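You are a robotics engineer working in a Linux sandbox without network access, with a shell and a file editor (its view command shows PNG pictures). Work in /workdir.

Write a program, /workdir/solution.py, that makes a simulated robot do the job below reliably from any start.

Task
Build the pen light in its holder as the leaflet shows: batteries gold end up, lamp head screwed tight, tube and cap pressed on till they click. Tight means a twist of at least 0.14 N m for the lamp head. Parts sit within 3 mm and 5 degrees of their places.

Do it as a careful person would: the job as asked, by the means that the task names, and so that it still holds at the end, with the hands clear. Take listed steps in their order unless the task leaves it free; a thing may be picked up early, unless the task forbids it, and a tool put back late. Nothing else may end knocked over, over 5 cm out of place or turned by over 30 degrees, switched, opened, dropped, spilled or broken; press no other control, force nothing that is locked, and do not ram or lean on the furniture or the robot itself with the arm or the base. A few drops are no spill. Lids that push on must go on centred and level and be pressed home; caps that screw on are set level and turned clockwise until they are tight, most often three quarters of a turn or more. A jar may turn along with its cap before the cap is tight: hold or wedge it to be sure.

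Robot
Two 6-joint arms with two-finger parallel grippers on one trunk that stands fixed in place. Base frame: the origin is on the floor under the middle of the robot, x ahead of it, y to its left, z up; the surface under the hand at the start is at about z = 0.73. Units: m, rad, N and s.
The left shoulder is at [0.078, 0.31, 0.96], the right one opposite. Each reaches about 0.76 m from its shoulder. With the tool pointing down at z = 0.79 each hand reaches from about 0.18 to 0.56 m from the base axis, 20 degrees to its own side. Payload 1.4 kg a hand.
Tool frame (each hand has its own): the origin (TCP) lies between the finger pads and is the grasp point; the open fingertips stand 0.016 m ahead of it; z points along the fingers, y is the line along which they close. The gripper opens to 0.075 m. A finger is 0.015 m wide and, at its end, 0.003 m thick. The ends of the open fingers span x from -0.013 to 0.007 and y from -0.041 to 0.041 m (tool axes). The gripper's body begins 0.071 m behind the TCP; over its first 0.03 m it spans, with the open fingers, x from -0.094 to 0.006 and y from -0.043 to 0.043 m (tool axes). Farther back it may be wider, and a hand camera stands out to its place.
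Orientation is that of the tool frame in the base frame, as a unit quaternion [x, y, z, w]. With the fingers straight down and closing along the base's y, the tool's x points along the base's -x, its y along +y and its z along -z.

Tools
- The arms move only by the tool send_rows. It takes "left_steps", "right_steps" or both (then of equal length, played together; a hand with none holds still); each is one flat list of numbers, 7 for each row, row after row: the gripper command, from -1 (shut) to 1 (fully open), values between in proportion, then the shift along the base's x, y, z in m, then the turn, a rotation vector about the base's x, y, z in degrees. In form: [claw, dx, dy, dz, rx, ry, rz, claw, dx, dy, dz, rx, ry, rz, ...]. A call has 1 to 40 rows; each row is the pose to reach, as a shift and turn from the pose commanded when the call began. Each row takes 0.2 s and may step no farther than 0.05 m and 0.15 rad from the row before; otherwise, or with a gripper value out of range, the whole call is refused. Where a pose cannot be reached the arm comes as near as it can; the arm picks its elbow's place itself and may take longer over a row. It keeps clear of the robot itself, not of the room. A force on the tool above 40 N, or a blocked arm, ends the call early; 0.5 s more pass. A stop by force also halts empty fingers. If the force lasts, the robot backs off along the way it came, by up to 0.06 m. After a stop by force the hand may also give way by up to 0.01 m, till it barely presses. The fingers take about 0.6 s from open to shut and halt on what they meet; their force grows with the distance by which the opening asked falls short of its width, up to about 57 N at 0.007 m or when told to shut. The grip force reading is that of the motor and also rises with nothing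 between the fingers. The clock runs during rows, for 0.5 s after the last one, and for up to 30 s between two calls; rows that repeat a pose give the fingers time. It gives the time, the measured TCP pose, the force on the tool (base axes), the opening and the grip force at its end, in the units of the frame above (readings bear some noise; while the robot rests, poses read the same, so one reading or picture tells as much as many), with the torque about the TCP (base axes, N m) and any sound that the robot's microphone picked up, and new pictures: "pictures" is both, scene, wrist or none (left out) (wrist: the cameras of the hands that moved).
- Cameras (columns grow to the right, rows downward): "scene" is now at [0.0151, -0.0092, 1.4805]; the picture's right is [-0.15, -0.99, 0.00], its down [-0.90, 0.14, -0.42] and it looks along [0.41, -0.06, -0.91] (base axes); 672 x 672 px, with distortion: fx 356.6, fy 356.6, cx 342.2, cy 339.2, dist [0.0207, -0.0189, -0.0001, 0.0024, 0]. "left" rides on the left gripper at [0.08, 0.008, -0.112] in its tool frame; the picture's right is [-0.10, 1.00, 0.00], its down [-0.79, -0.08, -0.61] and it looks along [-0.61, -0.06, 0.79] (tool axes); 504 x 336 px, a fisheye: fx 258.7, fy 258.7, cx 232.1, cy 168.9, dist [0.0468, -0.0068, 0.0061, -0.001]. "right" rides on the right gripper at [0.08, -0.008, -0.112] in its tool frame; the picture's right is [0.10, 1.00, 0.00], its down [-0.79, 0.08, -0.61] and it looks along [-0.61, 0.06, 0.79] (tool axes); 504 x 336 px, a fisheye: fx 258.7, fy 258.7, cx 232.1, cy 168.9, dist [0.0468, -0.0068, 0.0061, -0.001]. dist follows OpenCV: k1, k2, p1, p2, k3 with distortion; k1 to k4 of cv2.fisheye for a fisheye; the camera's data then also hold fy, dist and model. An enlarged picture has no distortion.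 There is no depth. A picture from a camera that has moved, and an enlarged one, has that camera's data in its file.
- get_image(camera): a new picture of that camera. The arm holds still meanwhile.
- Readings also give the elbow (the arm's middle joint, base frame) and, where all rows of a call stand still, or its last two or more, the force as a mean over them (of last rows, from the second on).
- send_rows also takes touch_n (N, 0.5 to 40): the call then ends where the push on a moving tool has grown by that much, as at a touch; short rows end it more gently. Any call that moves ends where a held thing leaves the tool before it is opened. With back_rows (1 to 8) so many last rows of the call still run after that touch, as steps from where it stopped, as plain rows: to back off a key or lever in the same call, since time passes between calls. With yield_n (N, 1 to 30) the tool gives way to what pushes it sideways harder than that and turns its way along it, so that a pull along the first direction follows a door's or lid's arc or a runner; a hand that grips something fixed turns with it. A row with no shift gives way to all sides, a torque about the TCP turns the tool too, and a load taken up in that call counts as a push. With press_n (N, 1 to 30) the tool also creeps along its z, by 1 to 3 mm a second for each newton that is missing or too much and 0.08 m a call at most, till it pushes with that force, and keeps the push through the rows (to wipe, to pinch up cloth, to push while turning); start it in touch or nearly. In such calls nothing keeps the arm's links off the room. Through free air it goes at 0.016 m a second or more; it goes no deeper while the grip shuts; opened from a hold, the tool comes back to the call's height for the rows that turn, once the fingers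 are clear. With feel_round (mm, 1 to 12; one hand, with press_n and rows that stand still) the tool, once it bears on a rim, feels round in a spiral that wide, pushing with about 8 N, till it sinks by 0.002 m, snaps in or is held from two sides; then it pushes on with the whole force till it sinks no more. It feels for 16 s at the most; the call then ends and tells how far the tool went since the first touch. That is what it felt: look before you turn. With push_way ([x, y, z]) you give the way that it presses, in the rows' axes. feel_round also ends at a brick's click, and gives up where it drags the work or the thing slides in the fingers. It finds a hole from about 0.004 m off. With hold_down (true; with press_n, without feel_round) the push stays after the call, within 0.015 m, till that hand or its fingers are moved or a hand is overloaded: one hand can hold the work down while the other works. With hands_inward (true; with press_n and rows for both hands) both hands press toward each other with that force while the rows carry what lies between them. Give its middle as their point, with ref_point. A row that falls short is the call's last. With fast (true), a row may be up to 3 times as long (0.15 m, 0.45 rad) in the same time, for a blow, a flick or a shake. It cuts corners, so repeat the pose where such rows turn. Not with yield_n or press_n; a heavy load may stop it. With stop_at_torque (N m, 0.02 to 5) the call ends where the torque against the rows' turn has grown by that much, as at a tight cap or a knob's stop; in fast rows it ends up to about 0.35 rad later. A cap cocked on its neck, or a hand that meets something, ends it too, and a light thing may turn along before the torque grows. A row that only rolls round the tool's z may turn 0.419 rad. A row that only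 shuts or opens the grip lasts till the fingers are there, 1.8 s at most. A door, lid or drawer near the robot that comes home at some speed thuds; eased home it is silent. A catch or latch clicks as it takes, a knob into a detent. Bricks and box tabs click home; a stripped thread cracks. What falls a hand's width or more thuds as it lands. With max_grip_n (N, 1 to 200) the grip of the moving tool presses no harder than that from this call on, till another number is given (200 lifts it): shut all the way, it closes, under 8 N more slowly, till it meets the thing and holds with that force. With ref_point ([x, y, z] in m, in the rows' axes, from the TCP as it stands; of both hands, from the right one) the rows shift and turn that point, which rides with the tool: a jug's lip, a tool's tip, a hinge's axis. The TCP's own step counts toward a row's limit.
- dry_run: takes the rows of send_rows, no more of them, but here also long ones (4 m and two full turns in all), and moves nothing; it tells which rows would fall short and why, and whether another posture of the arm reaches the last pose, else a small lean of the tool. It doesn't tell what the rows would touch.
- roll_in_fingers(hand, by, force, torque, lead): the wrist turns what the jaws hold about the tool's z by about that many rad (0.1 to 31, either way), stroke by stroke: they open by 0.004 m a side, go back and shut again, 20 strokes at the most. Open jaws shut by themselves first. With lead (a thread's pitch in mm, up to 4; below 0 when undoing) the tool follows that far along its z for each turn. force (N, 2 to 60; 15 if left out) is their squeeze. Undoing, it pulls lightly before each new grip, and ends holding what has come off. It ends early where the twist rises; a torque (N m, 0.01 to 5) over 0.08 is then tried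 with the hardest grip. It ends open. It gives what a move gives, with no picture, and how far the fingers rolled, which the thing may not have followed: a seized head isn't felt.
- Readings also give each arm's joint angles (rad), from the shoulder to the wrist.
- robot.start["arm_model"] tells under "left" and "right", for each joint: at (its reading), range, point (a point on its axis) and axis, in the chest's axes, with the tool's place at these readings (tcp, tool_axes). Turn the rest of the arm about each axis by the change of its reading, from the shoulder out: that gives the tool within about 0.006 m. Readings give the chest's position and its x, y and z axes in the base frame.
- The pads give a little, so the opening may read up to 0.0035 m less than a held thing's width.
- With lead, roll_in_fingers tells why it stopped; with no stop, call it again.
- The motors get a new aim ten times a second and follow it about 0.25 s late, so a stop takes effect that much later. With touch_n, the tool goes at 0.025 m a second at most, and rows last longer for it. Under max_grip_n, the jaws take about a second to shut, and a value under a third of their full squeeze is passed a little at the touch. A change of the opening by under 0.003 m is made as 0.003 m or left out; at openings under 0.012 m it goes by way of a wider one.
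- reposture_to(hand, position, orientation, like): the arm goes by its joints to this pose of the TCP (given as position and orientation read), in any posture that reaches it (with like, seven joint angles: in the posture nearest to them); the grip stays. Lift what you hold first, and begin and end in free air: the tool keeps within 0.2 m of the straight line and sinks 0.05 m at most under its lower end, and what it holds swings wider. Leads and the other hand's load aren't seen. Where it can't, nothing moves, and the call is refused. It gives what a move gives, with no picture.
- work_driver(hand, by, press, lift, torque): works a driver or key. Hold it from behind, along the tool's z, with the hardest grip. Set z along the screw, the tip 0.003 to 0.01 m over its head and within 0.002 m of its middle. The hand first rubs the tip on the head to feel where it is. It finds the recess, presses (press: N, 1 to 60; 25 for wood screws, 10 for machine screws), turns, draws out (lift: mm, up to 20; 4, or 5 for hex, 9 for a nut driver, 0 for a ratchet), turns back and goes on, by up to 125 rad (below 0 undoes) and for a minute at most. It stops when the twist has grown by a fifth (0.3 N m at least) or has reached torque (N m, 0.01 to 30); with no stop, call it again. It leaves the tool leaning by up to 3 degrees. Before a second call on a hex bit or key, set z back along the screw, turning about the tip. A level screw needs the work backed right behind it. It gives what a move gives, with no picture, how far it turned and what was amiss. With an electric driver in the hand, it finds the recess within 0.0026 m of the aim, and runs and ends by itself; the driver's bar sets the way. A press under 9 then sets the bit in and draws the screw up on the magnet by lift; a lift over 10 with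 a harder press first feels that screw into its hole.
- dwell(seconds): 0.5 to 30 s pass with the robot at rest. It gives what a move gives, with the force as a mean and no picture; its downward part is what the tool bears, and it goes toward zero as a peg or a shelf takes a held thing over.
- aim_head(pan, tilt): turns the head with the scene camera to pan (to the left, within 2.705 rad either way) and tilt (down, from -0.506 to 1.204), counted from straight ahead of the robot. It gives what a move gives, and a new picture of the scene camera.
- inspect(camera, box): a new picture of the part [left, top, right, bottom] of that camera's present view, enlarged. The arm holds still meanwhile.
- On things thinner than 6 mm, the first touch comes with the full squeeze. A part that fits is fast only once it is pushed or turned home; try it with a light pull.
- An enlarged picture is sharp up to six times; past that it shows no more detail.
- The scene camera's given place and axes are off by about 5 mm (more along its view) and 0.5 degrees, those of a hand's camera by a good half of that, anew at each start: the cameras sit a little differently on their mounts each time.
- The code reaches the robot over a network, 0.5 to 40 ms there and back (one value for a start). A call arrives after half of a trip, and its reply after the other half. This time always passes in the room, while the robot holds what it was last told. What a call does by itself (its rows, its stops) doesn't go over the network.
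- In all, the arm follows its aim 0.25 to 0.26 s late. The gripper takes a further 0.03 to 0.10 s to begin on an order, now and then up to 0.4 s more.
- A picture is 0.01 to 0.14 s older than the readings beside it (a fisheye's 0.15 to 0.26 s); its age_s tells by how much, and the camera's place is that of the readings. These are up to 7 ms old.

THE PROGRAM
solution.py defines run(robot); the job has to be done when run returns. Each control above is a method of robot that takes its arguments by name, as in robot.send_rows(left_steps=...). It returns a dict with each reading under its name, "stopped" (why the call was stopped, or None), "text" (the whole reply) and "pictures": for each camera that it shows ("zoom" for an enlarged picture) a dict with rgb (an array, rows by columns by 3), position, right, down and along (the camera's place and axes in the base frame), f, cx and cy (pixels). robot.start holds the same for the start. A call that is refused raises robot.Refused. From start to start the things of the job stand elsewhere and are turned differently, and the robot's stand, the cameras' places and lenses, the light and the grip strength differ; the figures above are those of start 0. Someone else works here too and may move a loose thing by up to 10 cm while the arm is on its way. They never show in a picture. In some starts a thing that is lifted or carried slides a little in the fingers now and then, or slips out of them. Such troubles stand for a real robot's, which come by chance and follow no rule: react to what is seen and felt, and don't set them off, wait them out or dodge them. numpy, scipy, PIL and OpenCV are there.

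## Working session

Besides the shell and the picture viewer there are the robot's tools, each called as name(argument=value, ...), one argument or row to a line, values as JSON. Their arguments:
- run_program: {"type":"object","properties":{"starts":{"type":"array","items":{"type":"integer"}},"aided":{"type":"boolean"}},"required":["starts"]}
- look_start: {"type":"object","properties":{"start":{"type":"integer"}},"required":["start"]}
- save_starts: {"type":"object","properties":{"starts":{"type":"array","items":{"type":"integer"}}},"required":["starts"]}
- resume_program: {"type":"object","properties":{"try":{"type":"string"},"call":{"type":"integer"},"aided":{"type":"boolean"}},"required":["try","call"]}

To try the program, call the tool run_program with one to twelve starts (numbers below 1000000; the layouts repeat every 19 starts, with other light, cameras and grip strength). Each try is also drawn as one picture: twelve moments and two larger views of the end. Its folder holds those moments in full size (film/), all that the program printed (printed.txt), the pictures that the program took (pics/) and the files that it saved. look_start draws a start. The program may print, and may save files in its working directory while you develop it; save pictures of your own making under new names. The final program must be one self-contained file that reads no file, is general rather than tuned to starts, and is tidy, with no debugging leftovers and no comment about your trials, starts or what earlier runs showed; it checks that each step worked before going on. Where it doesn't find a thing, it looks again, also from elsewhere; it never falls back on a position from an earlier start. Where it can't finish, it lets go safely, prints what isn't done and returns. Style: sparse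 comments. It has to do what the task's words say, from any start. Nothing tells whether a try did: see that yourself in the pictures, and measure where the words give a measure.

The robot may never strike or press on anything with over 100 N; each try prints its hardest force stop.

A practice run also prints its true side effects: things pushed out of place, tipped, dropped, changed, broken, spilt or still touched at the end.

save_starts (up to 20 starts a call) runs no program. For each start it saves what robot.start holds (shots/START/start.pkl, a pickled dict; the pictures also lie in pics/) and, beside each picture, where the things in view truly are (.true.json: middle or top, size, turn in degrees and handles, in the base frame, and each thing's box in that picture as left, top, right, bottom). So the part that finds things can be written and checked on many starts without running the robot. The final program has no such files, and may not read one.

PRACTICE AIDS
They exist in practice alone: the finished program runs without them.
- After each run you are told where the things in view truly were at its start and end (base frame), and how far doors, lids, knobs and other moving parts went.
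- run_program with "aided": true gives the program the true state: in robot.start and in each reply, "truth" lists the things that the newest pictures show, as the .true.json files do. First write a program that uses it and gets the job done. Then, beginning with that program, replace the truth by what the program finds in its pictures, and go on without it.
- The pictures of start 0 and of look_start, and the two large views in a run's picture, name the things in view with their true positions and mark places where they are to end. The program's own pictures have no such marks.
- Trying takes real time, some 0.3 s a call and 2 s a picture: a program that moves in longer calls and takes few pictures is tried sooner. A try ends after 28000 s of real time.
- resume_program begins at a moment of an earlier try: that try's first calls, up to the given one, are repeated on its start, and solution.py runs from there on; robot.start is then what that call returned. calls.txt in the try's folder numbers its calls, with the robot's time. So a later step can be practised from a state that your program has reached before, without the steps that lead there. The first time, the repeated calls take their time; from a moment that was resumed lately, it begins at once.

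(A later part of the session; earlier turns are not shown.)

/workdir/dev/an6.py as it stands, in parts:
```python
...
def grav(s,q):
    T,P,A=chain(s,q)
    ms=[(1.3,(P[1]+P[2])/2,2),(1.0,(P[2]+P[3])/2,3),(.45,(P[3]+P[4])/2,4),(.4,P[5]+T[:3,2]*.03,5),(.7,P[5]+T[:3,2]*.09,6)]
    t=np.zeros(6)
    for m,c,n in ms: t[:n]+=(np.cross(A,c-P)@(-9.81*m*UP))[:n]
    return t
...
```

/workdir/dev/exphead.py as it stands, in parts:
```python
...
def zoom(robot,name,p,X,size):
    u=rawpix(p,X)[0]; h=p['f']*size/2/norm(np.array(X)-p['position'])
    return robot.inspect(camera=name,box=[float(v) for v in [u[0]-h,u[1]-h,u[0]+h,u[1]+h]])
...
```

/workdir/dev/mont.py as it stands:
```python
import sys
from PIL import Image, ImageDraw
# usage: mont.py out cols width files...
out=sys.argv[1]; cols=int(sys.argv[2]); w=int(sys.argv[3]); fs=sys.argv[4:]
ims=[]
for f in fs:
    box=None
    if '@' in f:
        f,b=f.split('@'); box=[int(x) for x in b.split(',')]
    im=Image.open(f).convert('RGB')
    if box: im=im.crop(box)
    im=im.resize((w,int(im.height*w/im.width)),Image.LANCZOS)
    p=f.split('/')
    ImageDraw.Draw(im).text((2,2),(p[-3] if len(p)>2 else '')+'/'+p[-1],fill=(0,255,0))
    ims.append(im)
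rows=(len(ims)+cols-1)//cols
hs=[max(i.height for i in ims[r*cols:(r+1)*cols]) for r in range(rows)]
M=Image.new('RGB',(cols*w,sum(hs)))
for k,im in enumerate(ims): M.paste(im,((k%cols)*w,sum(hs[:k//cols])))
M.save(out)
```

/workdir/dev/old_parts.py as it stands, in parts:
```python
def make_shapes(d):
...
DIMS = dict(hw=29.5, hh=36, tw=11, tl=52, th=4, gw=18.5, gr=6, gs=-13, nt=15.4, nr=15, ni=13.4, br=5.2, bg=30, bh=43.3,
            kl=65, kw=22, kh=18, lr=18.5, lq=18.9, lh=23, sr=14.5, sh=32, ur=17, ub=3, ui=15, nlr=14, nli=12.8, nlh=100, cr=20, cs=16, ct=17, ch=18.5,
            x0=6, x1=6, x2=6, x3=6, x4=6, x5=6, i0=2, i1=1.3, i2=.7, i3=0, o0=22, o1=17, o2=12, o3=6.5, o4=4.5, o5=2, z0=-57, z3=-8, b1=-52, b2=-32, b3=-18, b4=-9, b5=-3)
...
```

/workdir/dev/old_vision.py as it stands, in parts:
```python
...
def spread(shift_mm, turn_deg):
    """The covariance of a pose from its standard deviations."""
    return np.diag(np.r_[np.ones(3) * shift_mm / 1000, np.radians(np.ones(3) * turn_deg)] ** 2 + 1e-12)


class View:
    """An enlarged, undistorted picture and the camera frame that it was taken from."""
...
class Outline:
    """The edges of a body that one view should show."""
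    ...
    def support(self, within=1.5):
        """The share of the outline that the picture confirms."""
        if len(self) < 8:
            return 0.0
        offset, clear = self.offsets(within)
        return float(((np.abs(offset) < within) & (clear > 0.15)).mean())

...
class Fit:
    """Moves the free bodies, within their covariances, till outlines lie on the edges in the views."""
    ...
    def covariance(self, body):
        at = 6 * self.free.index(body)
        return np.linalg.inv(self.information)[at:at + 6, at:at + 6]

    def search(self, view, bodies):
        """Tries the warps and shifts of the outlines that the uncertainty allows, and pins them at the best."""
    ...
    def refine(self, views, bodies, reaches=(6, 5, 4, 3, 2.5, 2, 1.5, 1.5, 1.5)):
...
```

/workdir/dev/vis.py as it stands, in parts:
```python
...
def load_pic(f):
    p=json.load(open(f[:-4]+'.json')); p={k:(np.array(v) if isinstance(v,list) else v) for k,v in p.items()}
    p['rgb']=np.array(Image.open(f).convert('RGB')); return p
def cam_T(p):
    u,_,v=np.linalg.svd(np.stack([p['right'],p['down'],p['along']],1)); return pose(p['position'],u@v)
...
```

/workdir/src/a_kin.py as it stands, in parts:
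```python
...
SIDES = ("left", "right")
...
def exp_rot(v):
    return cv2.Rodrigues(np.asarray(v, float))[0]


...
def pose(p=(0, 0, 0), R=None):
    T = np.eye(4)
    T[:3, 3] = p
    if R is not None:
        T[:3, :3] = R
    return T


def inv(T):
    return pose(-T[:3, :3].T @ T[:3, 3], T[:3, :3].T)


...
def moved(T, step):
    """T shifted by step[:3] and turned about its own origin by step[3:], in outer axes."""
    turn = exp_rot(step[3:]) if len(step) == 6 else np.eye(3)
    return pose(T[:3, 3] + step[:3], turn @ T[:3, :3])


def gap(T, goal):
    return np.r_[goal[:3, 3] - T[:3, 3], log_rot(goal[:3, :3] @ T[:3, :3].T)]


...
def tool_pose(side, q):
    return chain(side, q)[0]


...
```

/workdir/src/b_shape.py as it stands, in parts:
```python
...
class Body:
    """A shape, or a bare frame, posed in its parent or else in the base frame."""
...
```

run_program(
  starts=[0,1,2,3,4,5,6,7,8,9,10,11],
  aided=true,
)

```text
start 0: the program ran to its end; ended at 14 s after 11 calls; force stops 0; side effects: none; picture: runs/013_start0/film.png
truly, at the start (base frame, m): slim battery middle [0.447, 0.026, 0.757], turned -97.0 degrees; slim battery middle [0.443, -0.014, 0.757], turned -97.0 degrees; slim battery middle [0.438, -0.054, 0.757], turned -97.0 degrees; pink liner middle [0.33, -0.195, 0.78], turned -147.0 degrees; lamp head middle [0.513, 0.167, 0.748], turned -172.0 degrees; clear tube middle [0.607, 0.007, 0.747], turned 142.0 degrees; end cap middle [0.674, -0.224, 0.739], turned -150.0 degrees; battery block middle [0.443, -0.014, 0.739], turned -97.0 degrees; pen light grip middle [0.535, -0.15, 0.777], turned -90.0 degrees; blue liner middle [0.49, -0.38, 0.79], turned -90.0 degrees; small parcel middle [0.555, 0.32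, 0.76], turned -6.0 degrees; peg block middle [0.535, -0.38, 0.744], turned -90.0 degrees
truly, at the end (base frame, m): slim battery middle [0.447, 0.026, 0.757], turned -97.0 degrees; slim battery middle [0.443, -0.014, 0.757], turned -97.0 degrees; slim battery middle [0.438, -0.054, 0.757], turned -97.0 degrees; pink liner middle [0.33, -0.195, 0.78], turned -147.0 degrees; lamp head middle [0.513, 0.167, 0.748], turned -172.0 degrees; clear tube middle [0.607, 0.007, 0.747], turned 142.0 degrees; end cap middle [0.674, -0.224, 0.739], turned -150.0 degrees; blue liner middle [0.49, -0.38, 0.79], turned -90.0 degrees; peg block middle [0.535, -0.38, 0.744], turned -90.0 degrees; small parcel middle [0.555, 0.32, 0.76], turned -6.0 degrees; pen light grip middle [0.535, -0.15, 0.777], turned -90.0 degrees; battery block middle [0.443, -0.014, 0.739], turned -97.0 degrees; small parcel middle [0.575, -0.63, 0.76], turned 7.0 degrees

start 1: the program ran to its end; ended at 14 s after 11 calls; force stops 0; side effects: none; picture: runs/013_start1/film.png
truly, at the start (base frame, m): slim battery middle [0.383, 0.116, 0.757], turned -73.0 degrees; slim battery middle [0.394, 0.077, 0.757], turned -73.0 degrees; slim battery middle [0.406, 0.039, 0.757], turned -73.0 degrees; pink liner middle [0.563, -0.323, 0.78], turned 175.0 degrees; lamp head middle [0.523, 0.13, 0.748], turned -32.0 degrees; clear tube middle [0.548, -0.12, 0.747], turned -70.0 degrees; end cap middle [0.399, -0.115, 0.739], turned -66.0 degrees; battery block middle [0.394, 0.077, 0.739], turned -73.0 degrees; blue liner middle [0.49, -0.23, 0.79], turned -90.0 degrees; small parcel middle [0.575, -0.48, 0.76], turned 7.0 degrees; pen light grip middle [0.535, 0.0, 0.777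], turned -90.0 degrees; peg block middle [0.535, -0.23, 0.744], turned -90.0 degrees
truly, at the end (base frame, m): slim battery middle [0.383, 0.116, 0.757], turned -73.0 degrees; slim battery middle [0.394, 0.077, 0.757], turned -73.0 degrees; slim battery middle [0.406, 0.039, 0.757], turned -73.0 degrees; pink liner middle [0.563, -0.323, 0.78], turned 175.0 degrees; lamp head middle [0.523, 0.13, 0.748], turned -32.0 degrees; clear tube middle [0.548, -0.12, 0.747], turned -70.0 degrees; end cap middle [0.399, -0.115, 0.739], turned -66.0 degrees; blue liner middle [0.49, -0.23, 0.79], turned -90.0 degrees; small parcel middle [0.555, 0.47, 0.76], turned -6.0 degrees; peg block middle [0.535, -0.23, 0.744], turned -90.0 degrees; small parcel middle [0.575, -0.48, 0.76], turned 7.0 degrees; battery block middle [0.394, 0.077, 0.739], turned -73.0 degrees

start 2: the program ran to its end; ended at 14 s after 11 calls; force stops 0; side effects: none; picture: runs/013_start2/film.png
truly, at the start (base frame, m): slim battery middle [0.459, 0.2, 0.757], turned -81.0 degrees; slim battery middle [0.466, 0.16, 0.757], turned -81.0 degrees; slim battery middle [0.472, 0.121, 0.757], turned -81.0 degrees; pink liner middle [0.642, -0.197, 0.78], turned 102.0 degrees; lamp head middle [0.639, 0.11, 0.748], turned 146.0 degrees; clear tube middle [0.551, 0.131, 0.747], turned 11.0 degrees; end cap middle [0.363, 0.077, 0.739], turned 20.0 degrees; battery block middle [0.466, 0.16, 0.739], turned -81.0 degrees; blue liner middle [0.49, -0.23, 0.79], turned -90.0 degrees; pen light grip middle [0.535, 0.0, 0.777], turned -90.0 degrees; small parcel middle [0.575, -0.48, 0.76], turned 7.0 degrees; peg block middle [0.535, -0.23, 0.744], turned -90.0 degrees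; small parcel middle [0.555, 0.47, 0.76], turned -6.0 degrees
truly, at the end (base frame, m): slim battery middle [0.459, 0.2, 0.757], turned -81.0 degrees; slim battery middle [0.466, 0.16, 0.757], turned -81.0 degrees; slim battery middle [0.472, 0.121, 0.757], turned -81.0 degrees; pink liner middle [0.642, -0.197, 0.78], turned 102.0 degrees; lamp head middle [0.639, 0.11, 0.748], turned 146.0 degrees; clear tube middle [0.551, 0.131, 0.747], turned 11.0 degrees; end cap middle [0.363, 0.077, 0.739], turned 20.0 degrees; blue liner middle [0.49, -0.23, 0.79], turned -90.0 degrees; small parcel middle [0.555, 0.47, 0.76], turned -6.0 degrees; battery block middle [0.466, 0.16, 0.739], turned -81.0 degrees; peg block middle [0.535, -0.23, 0.744], turned -90.0 degrees; small parcel middle [0.575, -0.48, 0.76], turned 7.0 degrees

start 3: the program ran to its end; ended at 297 s after 149 calls; force stops 0; side effects: none; picture: runs/013_start3/film.png
truly, at the start (base frame, m): slim battery middle [0.572, 0.236, 0.757], turned -89.0 degrees; slim battery middle [0.573, 0.196, 0.757], turned -89.0 degrees; slim battery middle [0.573, 0.156, 0.757], turned -89.0 degrees; pink liner middle [0.479, -0.014, 0.78], turned -27.0 degrees; lamp head middle [0.503, 0.329, 0.748], turned 38.0 degrees; clear tube middle [0.657, 0.064, 0.747], turned -73.0 degrees; end cap middle [0.474, 0.166, 0.739], turned -147.0 degrees; blue liner middle [0.54, -0.23, 0.79], turned -90.0 degrees; small parcel middle [0.625, -0.48, 0.76], turned 7.0 degrees; peg block middle [0.585, -0.23, 0.744], turned -90.0 degrees; battery block middle [0.573, 0.196, 0.739], turned -89.0 degrees
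truly, at the end (base frame, m): slim battery middle [0.572, 0.236, 0.757], turned -89.0 degrees; slim battery middle [0.573, 0.196, 0.757], turned -89.0 degrees; slim battery middle [0.573, 0.156, 0.757], turned -89.0 degrees; pink liner middle [0.479, -0.014, 0.78], turned -27.0 degrees; lamp head middle [0.503, 0.329, 0.748], turned 38.0 degrees; clear tube middle [0.657, 0.064, 0.747], turned -73.0 degrees; end cap middle [0.474, 0.166, 0.739], turned -147.0 degrees; blue liner middle [0.54, -0.23, 0.79], turned -90.0 degrees; small parcel middle [0.605, 0.47, 0.76], turned -6.0 degrees; peg block middle [0.585, -0.23, 0.744], turned -90.0 degrees; battery block middle [0.573, 0.196, 0.739], turned -89.0 degrees; small parcel middle [0.625, -0.48, 0.76], turned 7.0 degrees
{'stopped': None, 'text': 'every row is in reach', 'every row is in reach': '', 'truth': [{'name': 'slim battery', 'centre': [0.572, 0.236, 0.757], 'size': [0.01, 0.01, 0.044], 'yaw': -89.0, 'tilt': 0, 'foot_top_z': [0.735, 0.779]}, {'name': 'slim battery', 'centre': [0.573, 0.196, 0.757], 'size': [0.01, 0.01, 0.044], 'yaw': -89.0, 'tilt': 0, 'foot_top_z': [0.735, 0.779]}, {'name': 'slim battery', 'centre': [0.573, 0.156, 0.757], 'size': [0.01, 0.01, 0.044], 'yaw': -89.0, 'tilt': 0, 'foot_top_z': [0.735, 0.779]}, {'name': 'pink liner', 'centre': [0.479, -0.014, 0.78], 'size': [0.028, 0.028, 0.1], 'yaw': -27.0, 'tilt': 0, 'foot_top_z': [0.73, 0.83]}, {'name': 'lamp head', 'centre': [0.503, 0.329, 0.748], 'size': [0.038, 0.038, 0.036], 'yaw': 38.0, 'tilt': 0, 'foot_top_z': [0.73, 0.766]}, {'name': 'clear tube', 'centre': [0.657, 0.064, 0.747], 'size': [0.034, 0.034, 0.112], 'yaw': -73.0, 'tilt': 90, 'foot_top_z': [0.73, 0.764]}, {'name': 'end cap', 'centre': [0.474, 0.166, 0.739], 'size': [0.04, 0.04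, 0.019], 'yaw': -147.0, 'tilt': 0, 'foot_top_z': [0.73, 0.749]}, {'name': 'blue liner', 'centre': [0.54, -0.23, 0.79], 'size': [0.028, 0.028, 0.1], 'yaw': -90.0, 'tilt': 0, 'foot_top_z': [0.74, 0.84]}, {'name': 'small parcel', 'centre': [0.605, 0.47, 0.76], 'size': [0.16, 0.11, 0.06], 'yaw': -6.0, 'tilt': 0, 'foot_top_z': [0.73, 0.79]}, {'name': 'peg block', 'centre': [0.585, -0.23, 0.744], 'size': [0.06, 0.15, 0.028], 'yaw': -90.0, 'tilt': 0, 'foot_top_z': [0.73, 0.758]}, {'name': 'battery block', 'centre': [0.573, 0.196, 0.739], 'size': [0.13, 0.044, 0.018], 'yaw': -89.0, 'tilt': 0, 'foot_top_z': [0.73, 0.748]}, {'name': 'small parcel', 'centre': [0.625, -0.48, 0.76], 'size': [0.16, 0.11, 0.06], 'yaw': 7.0, 'tilt': 0, 'foot_top_z': [0.73, 0.79]}], 'pictures': {}}

start 4: the program ran to its end; ended at 11 s after 11 calls; force stops 0; side effects: none; picture: runs/013_start4/film.png
truly, at the start (base frame, m): slim battery middle [0.523, 0.167, 0.757], turned -111.0 degrees; slim battery middle [0.508, 0.129, 0.757], turned -111.0 degrees; slim battery middle [0.494, 0.092, 0.757], turned -111.0 degrees; pink liner middle [0.463, -0.112, 0.78], turned 161.0 degrees; lamp head middle [0.35, 0.032, 0.748], turned -29.0 degrees; clear tube middle [0.654, -0.235, 0.747], turned -174.0 degrees; end cap middle [0.365, -0.198, 0.739], turned -150.0 degrees; blue liner middle [0.49, -0.28, 0.79], turned -90.0 degrees; small parcel middle [0.575, -0.53, 0.76], turned 7.0 degrees; small parcel middle [0.555, 0.42, 0.76], turned -6.0 degrees; peg block middle [0.535, -0.28, 0.744], turned -90.0 degrees
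truly, at the end (base frame, m): slim battery middle [0.523, 0.167, 0.757], turned -111.0 degrees; slim battery middle [0.508, 0.129, 0.757], turned -111.0 degrees; slim battery middle [0.494, 0.092, 0.757], turned -111.0 degrees; pink liner middle [0.463, -0.112, 0.78], turned 161.0 degrees; lamp head middle [0.35, 0.032, 0.748], turned -29.0 degrees; clear tube middle [0.654, -0.235, 0.747], turned -174.0 degrees; end cap middle [0.365, -0.198, 0.739], turned -150.0 degrees; blue liner middle [0.49, -0.28, 0.79], turned -90.0 degrees; small parcel middle [0.555, 0.42, 0.76], turned -6.0 degrees; peg block middle [0.535, -0.28, 0.744], turned -90.0 degrees; small parcel middle [0.575, -0.53, 0.76], turned 7.0 degrees; battery block middle [0.508, 0.129, 0.739], turned -111.0 degrees

start 5: the program ran to its end; ended at 272 s after 144 calls; force stops 0; side effects: none; picture: runs/013_start5/film.png
truly, at the start (base frame, m): slim battery middle [0.558, 0.211, 0.757], turned -98.0 degrees; slim battery middle [0.552, 0.171, 0.757], turned -98.0 degrees; slim battery middle [0.547, 0.132, 0.757], turned -98.0 degrees; pink liner middle [0.506, -0.054, 0.78], turned 3.0 degrees; lamp head middle [0.534, 0.05, 0.748], turned 77.0 degrees; clear tube middle [0.617, -0.145, 0.747], turned 94.0 degrees; end cap middle [0.469, -0.107, 0.739], turned 176.0 degrees; blue liner middle [0.54, -0.28, 0.79], turned -90.0 degrees; pen light grip middle [0.585, -0.05, 0.777], turned -90.0 degrees; peg block middle [0.585, -0.28, 0.744], turned -90.0 degrees; small parcel middle [0.605, 0.42, 0.76], turned -6.0 degrees; battery block middle [0.552, 0.171, 0.739], turned -98.0 degrees
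truly, at the end (base frame, m): slim battery middle [0.558, 0.211, 0.757], turned -98.0 degrees; slim battery middle [0.552, 0.171, 0.757], turned -98.0 degrees; slim battery middle [0.547, 0.132, 0.757], turned -98.0 degrees; pink liner middle [0.506, -0.054, 0.78], turned 3.0 degrees; lamp head middle [0.534, 0.05, 0.748], turned 77.0 degrees; clear tube middle [0.617, -0.145, 0.747], turned 94.0 degrees; end cap middle [0.469, -0.107, 0.739], turned 176.0 degrees; blue liner middle [0.54, -0.28, 0.79], turned -90.0 degrees; small parcel middle [0.605, 0.42, 0.76], turned -6.0 degrees; peg block middle [0.585, -0.28, 0.744], turned -90.0 degrees; battery block middle [0.552, 0.171, 0.739], turned -98.0 degrees; small parcel middle [0.625, -0.53, 0.76], turned 7.0 degrees
{'stopped': None, 'text': 'every row is in reach', 'every row is in reach': '', 'truth': [{'name': 'slim battery', 'centre': [0.558, 0.211, 0.757], 'size': [0.01, 0.01, 0.044], 'yaw': -98.0, 'tilt': 0, 'foot_top_z': [0.735, 0.779]}, {'name': 'slim battery', 'centre': [0.552, 0.171, 0.757], 'size': [0.01, 0.01, 0.044], 'yaw': -98.0, 'tilt': 0, 'foot_top_z': [0.735, 0.779]}, {'name': 'slim battery', 'centre': [0.547, 0.132, 0.757], 'size': [0.01, 0.01, 0.044], 'yaw': -98.0, 'tilt': 0, 'foot_top_z': [0.735, 0.779]}, {'name': 'pink liner', 'centre': [0.506, -0.054, 0.78], 'size': [0.028, 0.028, 0.1], 'yaw': 3.0, 'tilt': 0, 'foot_top_z': [0.73, 0.83]}, {'name': 'lamp head', 'centre': [0.534, 0.05, 0.748], 'size': [0.038, 0.038, 0.036], 'yaw': 77.0, 'tilt': 0, 'foot_top_z': [0.73, 0.766]}, {'name': 'clear tube', 'centre': [0.617, -0.145, 0.747], 'size': [0.034, 0.034, 0.112], 'yaw': 94.0, 'tilt': 90, 'foot_top_z': [0.73, 0.764]}, {'name': 'end cap', 'centre': [0.469, -0.107, 0.739], 'size': [0.04, 0.04, 0.019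], 'yaw': 176.0, 'tilt': 0, 'foot_top_z': [0.73, 0.749]}, {'name': 'blue liner', 'centre': [0.54, -0.28, 0.79], 'size': [0.028, 0.028, 0.1], 'yaw': -90.0, 'tilt': 0, 'foot_top_z': [0.74, 0.84]}, {'name': 'small parcel', 'centre': [0.605, 0.42, 0.76], 'size': [0.16, 0.11, 0.06], 'yaw': -6.0, 'tilt': 0, 'foot_top_z': [0.73, 0.79]}, {'name': 'peg block', 'centre': [0.585, -0.28, 0.744], 'size': [0.06, 0.15, 0.028], 'yaw': -90.0, 'tilt': 0, 'foot_top_z': [0.73, 0.758]}, {'name': 'battery block', 'centre': [0.552, 0.171, 0.739], 'size': [0.13, 0.044, 0.018], 'yaw': -98.0, 'tilt': 0, 'foot_top_z': [0.73, 0.748]}, {'name': 'small parcel', 'centre': [0.625, -0.53, 0.76], 'size': [0.16, 0.11, 0.06], 'yaw': 7.0, 'tilt': 0, 'foot_top_z': [0.73, 0.79]}], 'pictures': {}}

start 6: the program ran to its end; ended at 17 s after 11 calls; force stops 0; side effects: none; picture: runs/013_start6/film.png
truly, at the start (base frame, m): slim battery middle [0.445, 0.035, 0.757], turned -106.0 degrees; slim battery middle [0.433, -0.004, 0.757], turned -106.0 degrees; slim battery middle [0.422, -0.042, 0.757], turned -106.0 degrees; pink liner middle [0.637, -0.171, 0.78], turned -16.0 degrees; lamp head middle [0.532, 0.059, 0.748], turned 177.0 degrees; clear tube middle [0.33, -0.217, 0.747], turned -133.0 degrees; end cap middle [0.479, -0.166, 0.739], turned -155.0 degrees; blue liner middle [0.49, -0.33, 0.79], turned -90.0 degrees; battery block middle [0.433, -0.004, 0.739], turned -106.0 degrees; pen light grip middle [0.535, -0.1, 0.777], turned -90.0 degrees; peg block middle [0.535, -0.33, 0.744], turned -90.0 degrees; small parcel middle [0.555, 0.37, 0.76], turned -6.0 degrees
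truly, at the end (base frame, m): slim battery middle [0.445, 0.035, 0.757], turned -106.0 degrees; slim battery middle [0.433, -0.004, 0.757], turned -106.0 degrees; slim battery middle [0.422, -0.042, 0.757], turned -106.0 degrees; pink liner middle [0.637, -0.171, 0.78], turned -16.0 degrees; lamp head middle [0.532, 0.059, 0.748], turned 177.0 degrees; clear tube middle [0.33, -0.217, 0.747], turned -133.0 degrees; end cap middle [0.479, -0.166, 0.739], turned -155.0 degrees; blue liner middle [0.49, -0.33, 0.79], turned -90.0 degrees; peg block middle [0.535, -0.33, 0.744], turned -90.0 degrees; small parcel middle [0.555, 0.37, 0.76], turned -6.0 degrees; small parcel middle [0.575, -0.58, 0.76], turned 7.0 degrees; pen light grip middle [0.535, -0.1, 0.777], turned -90.0 degrees

start 7: the program ran to its end; ended at 11 s after 11 calls; force stops 0; side effects: none; picture: runs/013_start7/film.png
truly, at the start (base frame, m): slim battery middle [0.47, 0.151, 0.757], turned -71.0 degrees; slim battery middle [0.483, 0.113, 0.757], turned -71.0 degrees; slim battery middle [0.495, 0.075, 0.757], turned -71.0 degrees; pink liner middle [0.656, -0.353, 0.78], turned -45.0 degrees; lamp head middle [0.518, -0.232, 0.748], turned 158.0 degrees; clear tube middle [0.41, -0.223, 0.747], turned -66.0 degrees; end cap middle [0.583, 0.03, 0.739], turned -114.0 degrees; blue liner middle [0.49, -0.33, 0.79], turned -90.0 degrees; small parcel middle [0.555, 0.37, 0.76], turned -6.0 degrees; peg block middle [0.535, -0.33, 0.744], turned -90.0 degrees; small parcel middle [0.575, -0.58, 0.76], turned 7.0 degrees
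truly, at the end (base frame, m): slim battery middle [0.47, 0.151, 0.757], turned -71.0 degrees; slim battery middle [0.483, 0.113, 0.757], turned -71.0 degrees; slim battery middle [0.495, 0.075, 0.757], turned -71.0 degrees; pink liner middle [0.656, -0.353, 0.78], turned -45.0 degrees; lamp head middle [0.518, -0.232, 0.748], turned 158.0 degrees; clear tube middle [0.41, -0.223, 0.747], turned -66.0 degrees; end cap middle [0.583, 0.03, 0.739], turned -114.0 degrees; blue liner middle [0.49, -0.33, 0.79], turned -90.0 degrees; small parcel middle [0.555, 0.37, 0.76], turned -6.0 degrees; peg block middle [0.535, -0.33, 0.744], turned -90.0 degrees; battery block middle [0.483, 0.113, 0.739], turned -71.0 degrees; small parcel middle [0.575, -0.58, 0.76], turned 7.0 degrees; pen light grip middle [0.535, -0.1, 0.777], turned -90.0 degrees

start 8: the program ran to its end; ended at 18 s after 11 calls; force stops 0; side effects: none; picture: runs/013_start8/film.png
truly, at the start (base frame, m): slim battery middle [0.399, 0.156, 0.757], turned -52.0 degrees; slim battery middle [0.423, 0.125, 0.757], turned -52.0 degrees; slim battery middle [0.448, 0.093, 0.757], turned -52.0 degrees; pink liner middle [0.685, -0.092, 0.78], turned 57.0 degrees; lamp head middle [0.623, -0.203, 0.748], turned 30.0 degrees; clear tube middle [0.483, -0.172, 0.747], turned 175.0 degrees; end cap middle [0.413, -0.019, 0.739], turned 171.0 degrees; battery block middle [0.423, 0.125, 0.739], turned -52.0 degrees; blue liner middle [0.49, -0.28, 0.79], turned -90.0 degrees; pen light grip middle [0.535, -0.05, 0.777], turned -90.0 degrees; peg block middle [0.535, -0.28, 0.744], turned -90.0 degrees; small parcel middle [0.555, 0.42, 0.76], turned -6.0 degrees
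truly, at the end (base frame, m): slim battery middle [0.399, 0.156, 0.757], turned -52.0 degrees; slim battery middle [0.423, 0.125, 0.757], turned -52.0 degrees; slim battery middle [0.448, 0.093, 0.757], turned -52.0 degrees; pink liner middle [0.685, -0.092, 0.78], turned 57.0 degrees; lamp head middle [0.623, -0.203, 0.748], turned 30.0 degrees; clear tube middle [0.483, -0.172, 0.747], turned 175.0 degrees; end cap middle [0.413, -0.019, 0.739], turned 171.0 degrees; blue liner middle [0.49, -0.28, 0.79], turned -90.0 degrees; small parcel middle [0.555, 0.42, 0.76], turned -6.0 degrees; peg block middle [0.535, -0.28, 0.744], turned -90.0 degrees; battery block middle [0.423, 0.125, 0.739], turned -52.0 degrees; small parcel middle [0.575, -0.53, 0.76], turned 7.0 degrees

start 9: the program ran to its end; ended at 14 s after 11 calls; force stops 0; side effects: none; picture: runs/013_start9/film.png
truly, at the start (base frame, m): slim battery middle [0.553, 0.285, 0.757], turned -82.0 degrees; slim battery middle [0.559, 0.245, 0.757], turned -82.0 degrees; slim battery middle [0.564, 0.205, 0.757], turned -82.0 degrees; pink liner middle [0.574, -0.061, 0.78], turned -4.0 degrees; lamp head middle [0.503, 0.137, 0.748], turned -97.0 degrees; clear tube middle [0.649, -0.049, 0.747], turned -157.0 degrees; end cap middle [0.55, -0.305, 0.739], turned 17.0 degrees; blue liner middle [0.49, -0.18, 0.79], turned -90.0 degrees; peg block middle [0.535, -0.18, 0.744], turned -90.0 degrees; pen light grip middle [0.535, 0.05, 0.777], turned -90.0 degrees; small parcel middle [0.555, 0.52, 0.76], turned -6.0 degrees
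truly, at the end (base frame, m): slim battery middle [0.553, 0.285, 0.757], turned -82.0 degrees; slim battery middle [0.559, 0.245, 0.757], turned -82.0 degrees; slim battery middle [0.564, 0.205, 0.757], turned -82.0 degrees; pink liner middle [0.574, -0.061, 0.78], turned -4.0 degrees; lamp head middle [0.503, 0.137, 0.748], turned -97.0 degrees; clear tube middle [0.649, -0.049, 0.747], turned -157.0 degrees; end cap middle [0.55, -0.305, 0.739], turned 17.0 degrees; blue liner middle [0.49, -0.18, 0.79], turned -90.0 degrees; small parcel middle [0.575, -0.43, 0.76], turned 7.0 degrees; small parcel middle [0.555, 0.52, 0.76], turned -6.0 degrees; battery block middle [0.559, 0.245, 0.739], turned -82.0 degrees; peg block middle [0.535, -0.18, 0.744], turned -90.0 degrees

start 10: the program ran to its end; ended at 14 s after 11 calls; force stops 0; side effects: none; picture: runs/013_start10/film.png
truly, at the start (base frame, m): slim battery middle [0.476, 0.083, 0.757], turned -124.0 degrees; slim battery middle [0.453, 0.05, 0.757], turned -124.0 degrees; slim battery middle [0.431, 0.017, 0.757], turned -124.0 degrees; pink liner middle [0.465, -0.112, 0.78], turned 31.0 degrees; lamp head middle [0.687, 0.029, 0.748], turned 9.0 degrees; clear tube middle [0.655, -0.085, 0.747], turned 23.0 degrees; end cap middle [0.463, -0.254, 0.739], turned 160.0 degrees; battery block middle [0.453, 0.05, 0.739], turned -124.0 degrees; blue liner middle [0.49, -0.38, 0.79], turned -90.0 degrees; peg block middle [0.535, -0.38, 0.744], turned -90.0 degrees; small parcel middle [0.555, 0.32, 0.76], turned -6.0 degrees; pen light grip middle [0.535, -0.15, 0.777], turned -90.0 degrees; small parcel middle [0.575, -0.63, 0.76], turned 7.0 degrees
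truly, at the end (base frame, m): slim battery middle [0.476, 0.083, 0.757], turned -124.0 degrees; slim battery middle [0.453, 0.05, 0.757], turned -124.0 degrees; slim battery middle [0.431, 0.017, 0.757], turned -124.0 degrees; pink liner middle [0.465, -0.112, 0.78], turned 31.0 degrees; lamp head middle [0.687, 0.029, 0.748], turned 9.0 degrees; clear tube middle [0.655, -0.085, 0.747], turned 23.0 degrees; end cap middle [0.463, -0.254, 0.739], turned 160.0 degrees; blue liner middle [0.49, -0.38, 0.79], turned -90.0 degrees; peg block middle [0.535, -0.38, 0.744], turned -90.0 degrees; small parcel middle [0.555, 0.32, 0.76], turned -6.0 degrees; pen light grip middle [0.535, -0.15, 0.777], turned -90.0 degrees; battery block middle [0.453, 0.05, 0.739], turned -124.0 degrees; small parcel middle [0.575, -0.63, 0.76], turned 7.0 degrees

start 11: the program ran to its end; ended at 15 s after 11 calls; force stops 0; side effects: none; picture: runs/013_start11/film.png
truly, at the start (base frame, m): slim battery middle [0.467, 0.094, 0.757], turned -84.0 degrees; slim battery middle [0.471, 0.054, 0.757], turned -84.0 degrees; slim battery middle [0.475, 0.014, 0.757], turned -84.0 degrees; pink liner middle [0.331, -0.199, 0.78], turned -33.0 degrees; lamp head middle [0.642, -0.092, 0.748], turned -157.0 degrees; clear tube middle [0.501, -0.072, 0.747], turned -72.0 degrees; end cap middle [0.432, -0.221, 0.739], turned 120.0 degrees; pen light grip middle [0.535, -0.15, 0.777], turned -90.0 degrees; small parcel middle [0.555, 0.32, 0.76], turned -6.0 degrees; blue liner middle [0.49, -0.38, 0.79], turned -90.0 degrees; battery block middle [0.471, 0.054, 0.739], turned -84.0 degrees; peg block middle [0.535, -0.38, 0.744], turned -90.0 degrees
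truly, at the end (base frame, m): slim battery middle [0.467, 0.094, 0.757], turned -84.0 degrees; slim battery middle [0.471, 0.054, 0.757], turned -84.0 degrees; slim battery middle [0.475, 0.014, 0.757], turned -84.0 degrees; pink liner middle [0.331, -0.199, 0.78], turned -33.0 degrees; lamp head middle [0.642, -0.092, 0.748], turned -157.0 degrees; clear tube middle [0.501, -0.072, 0.747], turned -72.0 degrees; end cap middle [0.432, -0.221, 0.739], turned 120.0 degrees; blue liner middle [0.49, -0.38, 0.79], turned -90.0 degrees; peg block middle [0.535, -0.38, 0.744], turned -90.0 degrees; small parcel middle [0.555, 0.32, 0.76], turned -6.0 degrees; pen light grip middle [0.535, -0.15, 0.777], turned -90.0 degrees; battery block middle [0.471, 0.054, 0.739], turned -84.0 degrees; small parcel middle [0.575, -0.63, 0.76], turned 7.0 degrees
```

```bash
cd /workdir; ls runs/013_start0/pics | grep png; python3 dev/mont.py tmp/a.png 3 560 runs/013_start{0,3,8}/pics/004_zoom.png runs/013_start10/pics/00{5,6,7}_zoom.png 2>&1 | tail -1; ls runs/013_start8/pics | grep png
```

```text
000_left.png
000_right.png
000_scene.png
001_scene.png
005_zoom.png
006_zoom.png
007_zoom.png
008_zoom.png
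009_left.png
010_zoom.png
011_right.png
012_zoom.png
FileNotFoundError: [Errno 2] No such file or directory: 'runs/013_start0/pics/004_zoom.png'
000_left.png
000_right.png
000_scene.png
001_scene.png
006_zoom.png
007_zoom.png
008_zoom.png
009_zoom.png
010_left.png
011_zoom.png
012_right.png
013_zoom.png
```

```bash
cd /workdir && python3 dev/mont.py tmp/a.png 3 560 runs/013_start0/pics/005_zoom.png runs/013_start10/pics/{005,006,008,010,012}_zoom.png
```

```text
(no output)
```

View /workdir/tmp/a.png

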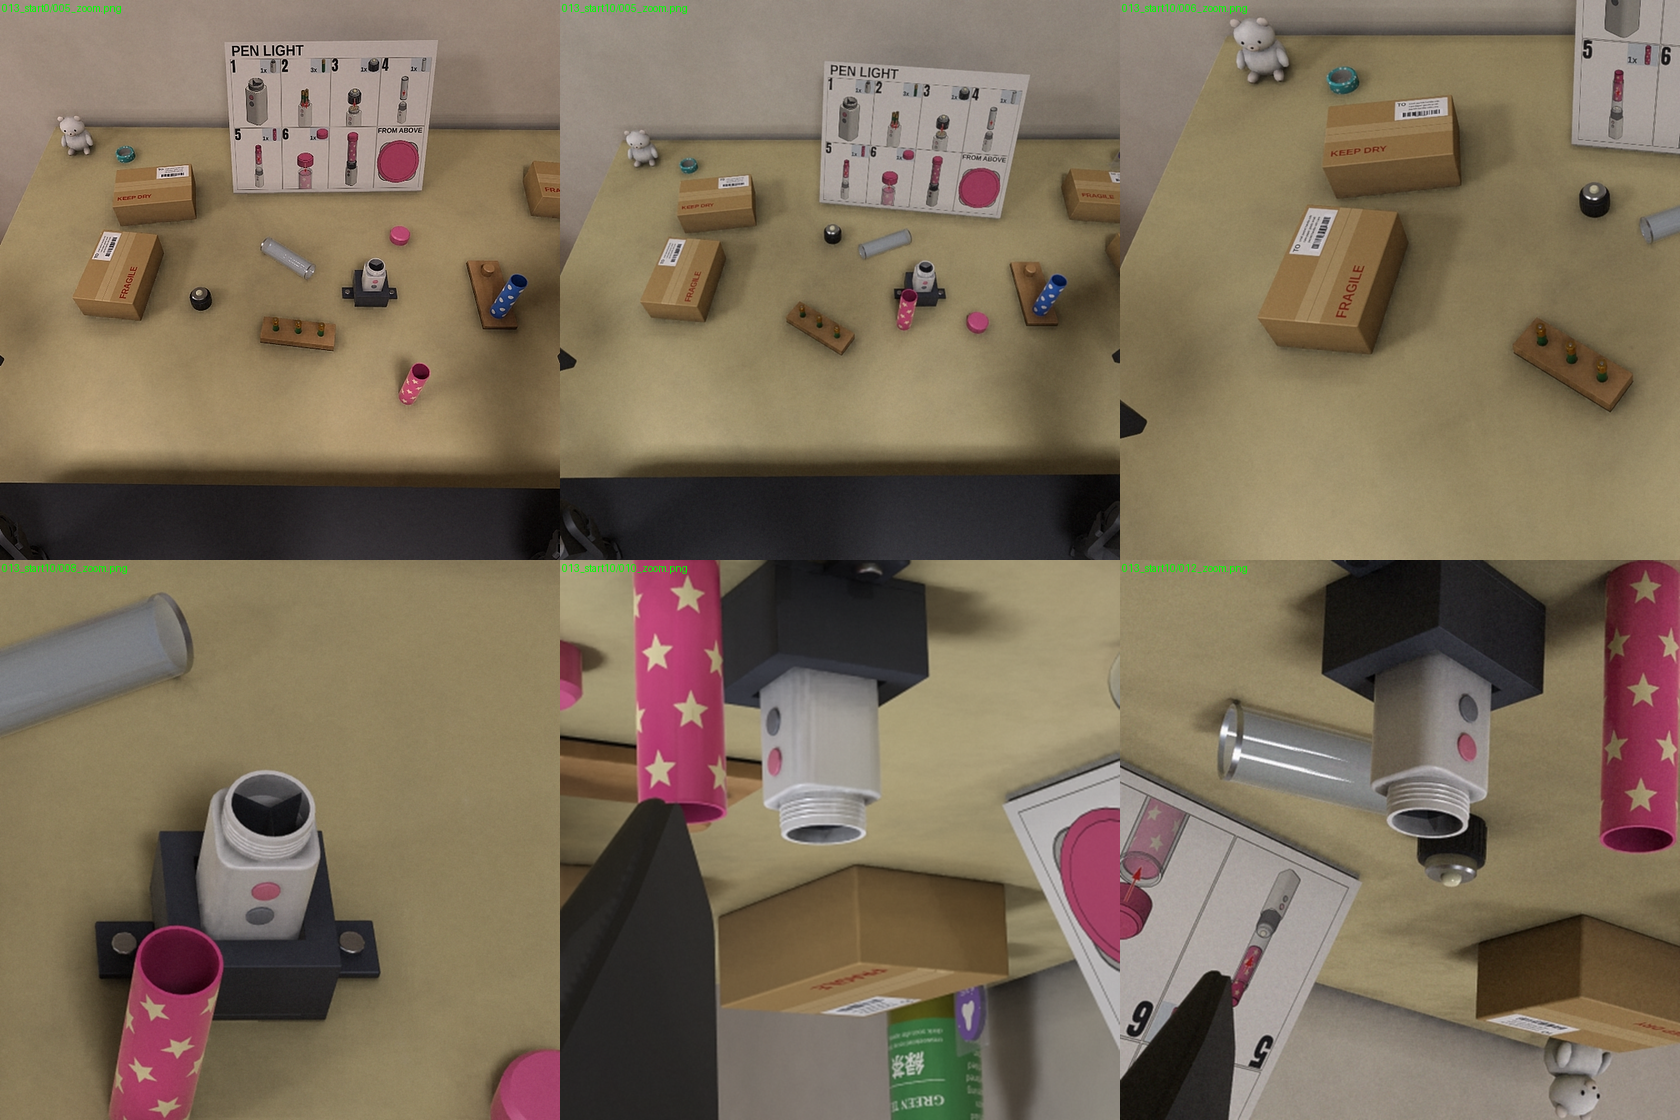

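```bash
cd /workdir && cat > dev/an8.py <<'E'
for f in ['src/a_kin.py','src/b_shape.py','dev/old_parts.py','dev/old_vision.py','dev/vis.py']: exec(open(f).read())
import pickle
S=make_shapes(DIMS); lay=json.load(open('dev/layouts.json'))
Rz=lambda a: exp_rot([0,0,np.radians(a)])
out=[]
for n in (3,5):
    L=pickle.load(open(f'runs/013_start{n}/log.pkl','rb')); t={x['name']:x for x in (lay[str(n)] if isinstance(lay,dict) else lay[n])}
    c=lambda k: pose([*t[k]['centre'][:2],.73],Rz(t[k]['yaw'])); g=c('peg block')[:2,3]+[0,.23]
    bs=[Body(S['holder'],pose([*g,.73])),Body(S['grip'],pose([*g,.821])),Body(S['liner'],c('pink liner')),Body(S['head'],c('lamp head')),Body(S['cap'],c('end cap')),Body(S['block'],c('battery block'))]
    for s,q,qc,r,p in L:
        cam=Body(None,cam_T(p)); v=View(p,cam,np.ones(3)); T0=cam.T; bs[1].T=pose([*g,.821])
        F=Fit({cam:spread(10,4),bs[1]:spread([.3,.3,.05],[.3,.3,1])},bs); F.search(v,bs); F.refine([v],bs)
        if Outline(v,bs[1],bs).support()>.7: out.append((n,s,q,qc,tool_pose(s,q),T0,cam.T,F.covariance(cam)))
pickle.dump(out,open('tmp/cal.pkl','wb')); print(len(out))
E
python3 dev/an8.py; cat > dev/an9.py <<'E'
exec(open('dev/an6.py').read().split('for side in SIDES')[0])
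D=pickle.load(open('tmp/cal.pkl','rb'))
for st in (3,5):
  for side in SIDES:
    d=[x[1:] for x in D if x[1]==side and x[0]==st]; qm=np.mean([x[1] for x in d],0)
    M=inv(d[0][3])@d[0][4]
    G=lambda x: grav(side,x[1])
    for name,n,fn in [('offset',0,lambda p,x:0),('sag',6,lambda p,x:p*G(x)/[1,5,5,1,1,1]),('scale',6,lambda p,x:p*(x[1]-qm)),('backlash',6,lambda p,x:p*np.tanh((x[2]-x[1])/.005)*[1,0,1,1,1,1]),
         ('sag+backl',12,lambda p,x:p[:6]*G(x)/[1,5,5,1,1,1]+p[6:]*np.tanh((x[2]-x[1])/.005)*[1,0,1,1,1,1]),('sag+scale',12,lambda p,x:p[:6]*G(x)/[1,5,5,1,1,1]+p[6:]*(x[1]-qm))]:
        def err(p):
            Mm=moved(M,p[6:12]); return np.array([gap(tool_pose(side,x[1]+p[:6]+fn(p[12:],x))@Mm,x[5]) for x in d])
        Ls=[np.linalg.cholesky(np.linalg.inv(x[6]+np.diag((np.array([.3,.3,.3,.04,.04,.04])/U)**2))).T for x in d]
        def res(p):
            return np.r_[np.concatenate([l@e for l,e in zip(Ls,err(p))]),p[:6]/.04,p[6:9]/.002,p[9:12]/.004,p[12:]/.02]
        r=least_squares(res,np.zeros(12+n),loss='soft_l1',f_scale=2)
        e=err(r.x)
        tcp=np.array([ei[:3]+np.cross(ei[3:],x[3][:3,3]-x[4][:3,3]) for ei,x in zip(e,d)])
        print(side[0],name,'cost',round(r.cost),'off',r.x[:6]*57.3,'mount',r.x[6:12]*U,'x',np.round(r.x[12:]*1e3).astype(int),'tcp',np.sqrt((tcp**2).mean(0))*1e3)
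E
python3 dev/an9.py
```

```text
64
l offset cost 374 off [ 0.4  1.8 -2.1  3.9  0.9 -1.2] mount [-7.8  1.7  3.2  0.3  0.  -0.1] x [] tcp [2.3 2.3 2.3]
l sag cost 268 off [ 0.5  2.9 -2.4  3.7  0.7 -1. ] mount [-5.8  1.4  3.6  0.2  0.1 -0.1] x [  0  -5  -8  13 -11   0] tcp [1.5 2.3 1.2]
l scale cost 221 off [ 0.5  1.7 -2.9  4.1  0.8 -1.1] mount [-3.7  1.5  5.3  0.1  0.9 -0.1] x [  5  13  17   3  19 -12] tcp [1.6 1.9 1.1]
l backlash cost 293 off [ 0.5  1.9 -2.6  4.3  0.8 -1.1] mount [-5.7  1.5  4.6  0.2  0.1 -0.1] x [-1  0  3 -1  1 -3] tcp [2.  2.1 1.5]
l sag+backl cost 219 off [ 0.6  3.3 -2.7  3.6  0.7 -1. ] mount [-5.   1.7  1.8  0.3  0.4 -0.1] x [  0  -7  -6  10 -21   0  -3   0   0  -2  -1  -5] tcp [1.1 2.1 1. ]
l sag+scale cost 221 off [ 0.5  1.7 -3.2  4.   0.8 -1.1] mount [-3.8  1.5  5.3  0.1  0.8 -0.1] x [  0   0   5   3  -7   0   4  14  18   5  13 -12] tcp [1.6 2.  1.1]
r offset cost 233 off [-0.9  1.  -1.5  2.8  1.  -2.8] mount [ 1.4  0.2  5.2 -0.2  0.1 -0. ] x [] tcp [1.6 2.  0.8]
r sag cost 182 off [-0.9  1.1 -0.4  1.6  1.4 -2.9] mount [ 1.4 -0.2  3.8  0.2  0.3 -0. ] x [  0  -1 -14  14 -19   0] tcp [1.4 1.7 0.7]
r scale cost 172 off [-0.9  1.2 -1.7  2.4  1.1 -2.9] mount [ 2.  -0.7  3.1  0.1  0.5 -0. ] x [-3  8 13  4 13 -3] tcp [1.4 1.5 0.9]
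r backlash cost 148 off [-1.   1.2 -1.7  2.8  1.1 -2.9] mount [ 2.   0.4  3.9 -0.2  0.  -0. ] x [-4  0 -1 -3  0 -1] tcp [1.1 1.5 0.8]
r sag+backl cost 111 off [-1.   1.7 -1.8  1.9  1.4 -2.9] mount [ 1.9  0.   2.1  0.2  0.2 -0. ] x [  0  -3   2  10 -16   0  -4   0  -1  -3  -2  -2] tcp [0.9 1.2 0.6]
r sag+scale cost 166 off [-0.9  1.4 -1.8  1.7  1.  -2.9] mount [ 2.1 -0.6  2.3  0.1  0.4 -0. ] x [ 0  0  2 12 14  0 -9  5  9  8 18 -5] tcp [1.4 1.4 0.9]
l offset cost 254 off [ 0.8  1.2 -1.1  2.9 -0.5  0.4] mount [-8.2  4.   1.5  0.5 -0.1 -0.1] x [] tcp [2.  2.  1.2]
l sag cost 202 off [ 0.9  1.5 -1.6  2.3 -0.5  0.5] mount [-7.4  3.4  0.9  0.5  0.1 -0.1] x [  0  -1   1  12 -14   0] tcp [1.5 1.8 0.9]
l scale cost 168 off [ 0.8  1.5 -1.8  2.6 -0.6  0.4] mount [-5.6  3.5 -0.4  0.4  0.8 -0.1] x [ -3   6   8   1  20 -10] tcp [1.4 1.6 0.7]
l backlash cost 174 off [ 0.7  1.6 -1.6  3.  -0.5  0.4] mount [-7.8  4.1 -0.2  0.5 -0.1 -0.1] x [-4  0  3  2 -1 -3] tcp [1.5 1.6 1. ]
l sag+backl cost 147 off [ 0.8  2.  -2.2  2.6 -0.5  0.4] mount [-7.1  3.9 -0.1  0.5 -0.  -0.1] x [ 0 -2  4 10 -8  0 -3  0  1  0  0 -2] tcp [1.3 1.6 0.8]
l sag+scale cost 159 off [ 0.8  0.9 -2.   1.9 -0.6  0.4] mount [-6.1  3.5 -0.6  0.4  0.5 -0.1] x [ 0  6  0 17 31  0 -7 -1 12 14 30 -9] tcp [1.4 1.6 0.7]
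r offset cost 235 off [-0.4  1.9 -3.1  5.  -1.9  0.1] mount [-1.   2.9  3.9 -0.8  0.  -0.1] x [] tcp [1.8 1.6 1.2]
r sag cost 183 off [-0.4  2.4 -2.2  4.1 -1.5  0.1] mount [-0.8  2.5  3.4 -0.4  0.  -0.1] x [  0  -3 -16  16 -12   0] tcp [1.3 1.6 0.9]
r scale cost 159 off [-0.4  2.1 -3.4  4.6 -1.8  0.1] mount [-0.1  2.2  2.4 -0.4  0.5 -0.1] x [ 0 10 17  7 16 -7] tcp [1.2 1.4 0.9]
r backlash cost 210 off [-0.4  1.9 -2.9  4.7 -1.8  0.1] mount [-1.5  3.4  2.9 -0.7  0.1 -0.1] x [0 0 2 0 2 0] tcp [1.4 1.7 1.2]
r sag+backl cost 165 off [-0.4  2.6 -2.5  3.8 -1.6  0. ] mount [-0.9  2.4  2.2 -0.4  0.1 -0.1] x [  0  -4 -10  17 -11   0  -2   0   0   0   0  -3] tcp [1.  1.6 0.8]
r sag+scale cost 143 off [-0.4  3.6 -4.6  3.6 -1.6  0.1] mount [-0.5  1.9  0.9 -0.5  0.4 -0. ] x [  0 -11  20  15 -33   0  -9  23  15  15  -8 -11] tcp [0.9 1.5 0.9]
```

```bash
cd /workdir && cat > tmp/t.py <<'E'
for f in ['src/a_kin.py','dev/vis.py']: exec(open(f).read())
import glob
ims=[]
for n in (0,2,5,7,8,11):
    f=sorted(glob.glob(f'runs/013_start{n}/pics/*zoom.png'))[0]; p=load_pic(f)
    rgb=cv2.GaussianBlur(p['rgb'].astype(np.float32),(0,0),.9)[190:520]
    t=np.median(rgb[60:,60:-60].reshape(-1,3),0); L=np.log((rgb+6)/(t+6)); print(t)
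    a=L[...,0]-L[...,1]; b=L[...,2]-L[...,1]
    cm=lambda x,s: cv2.applyColorMap(np.clip(128+x/s*128,0,255).astype(np.uint8),cv2.COLORMAP_JET)[...,::-1]
    ims.append(np.hstack([rgb.astype(np.uint8),cm(a,.25),cm(b,.4)]))
Image.fromarray(np.vstack(ims[:5])).resize((1700,1391)).save('tmp/a.png')
E
python3 tmp/t.py
```

```text
[150.20547 128.08914  93.04261]
[137.06189 121.35167  90.7056 ]
[145.41753 142.82794 110.25608]
[150.77795 130.75497  95.50235]
[151.68207 140.15582 108.96513]
[158.68085  140.15842  102.478966]
```

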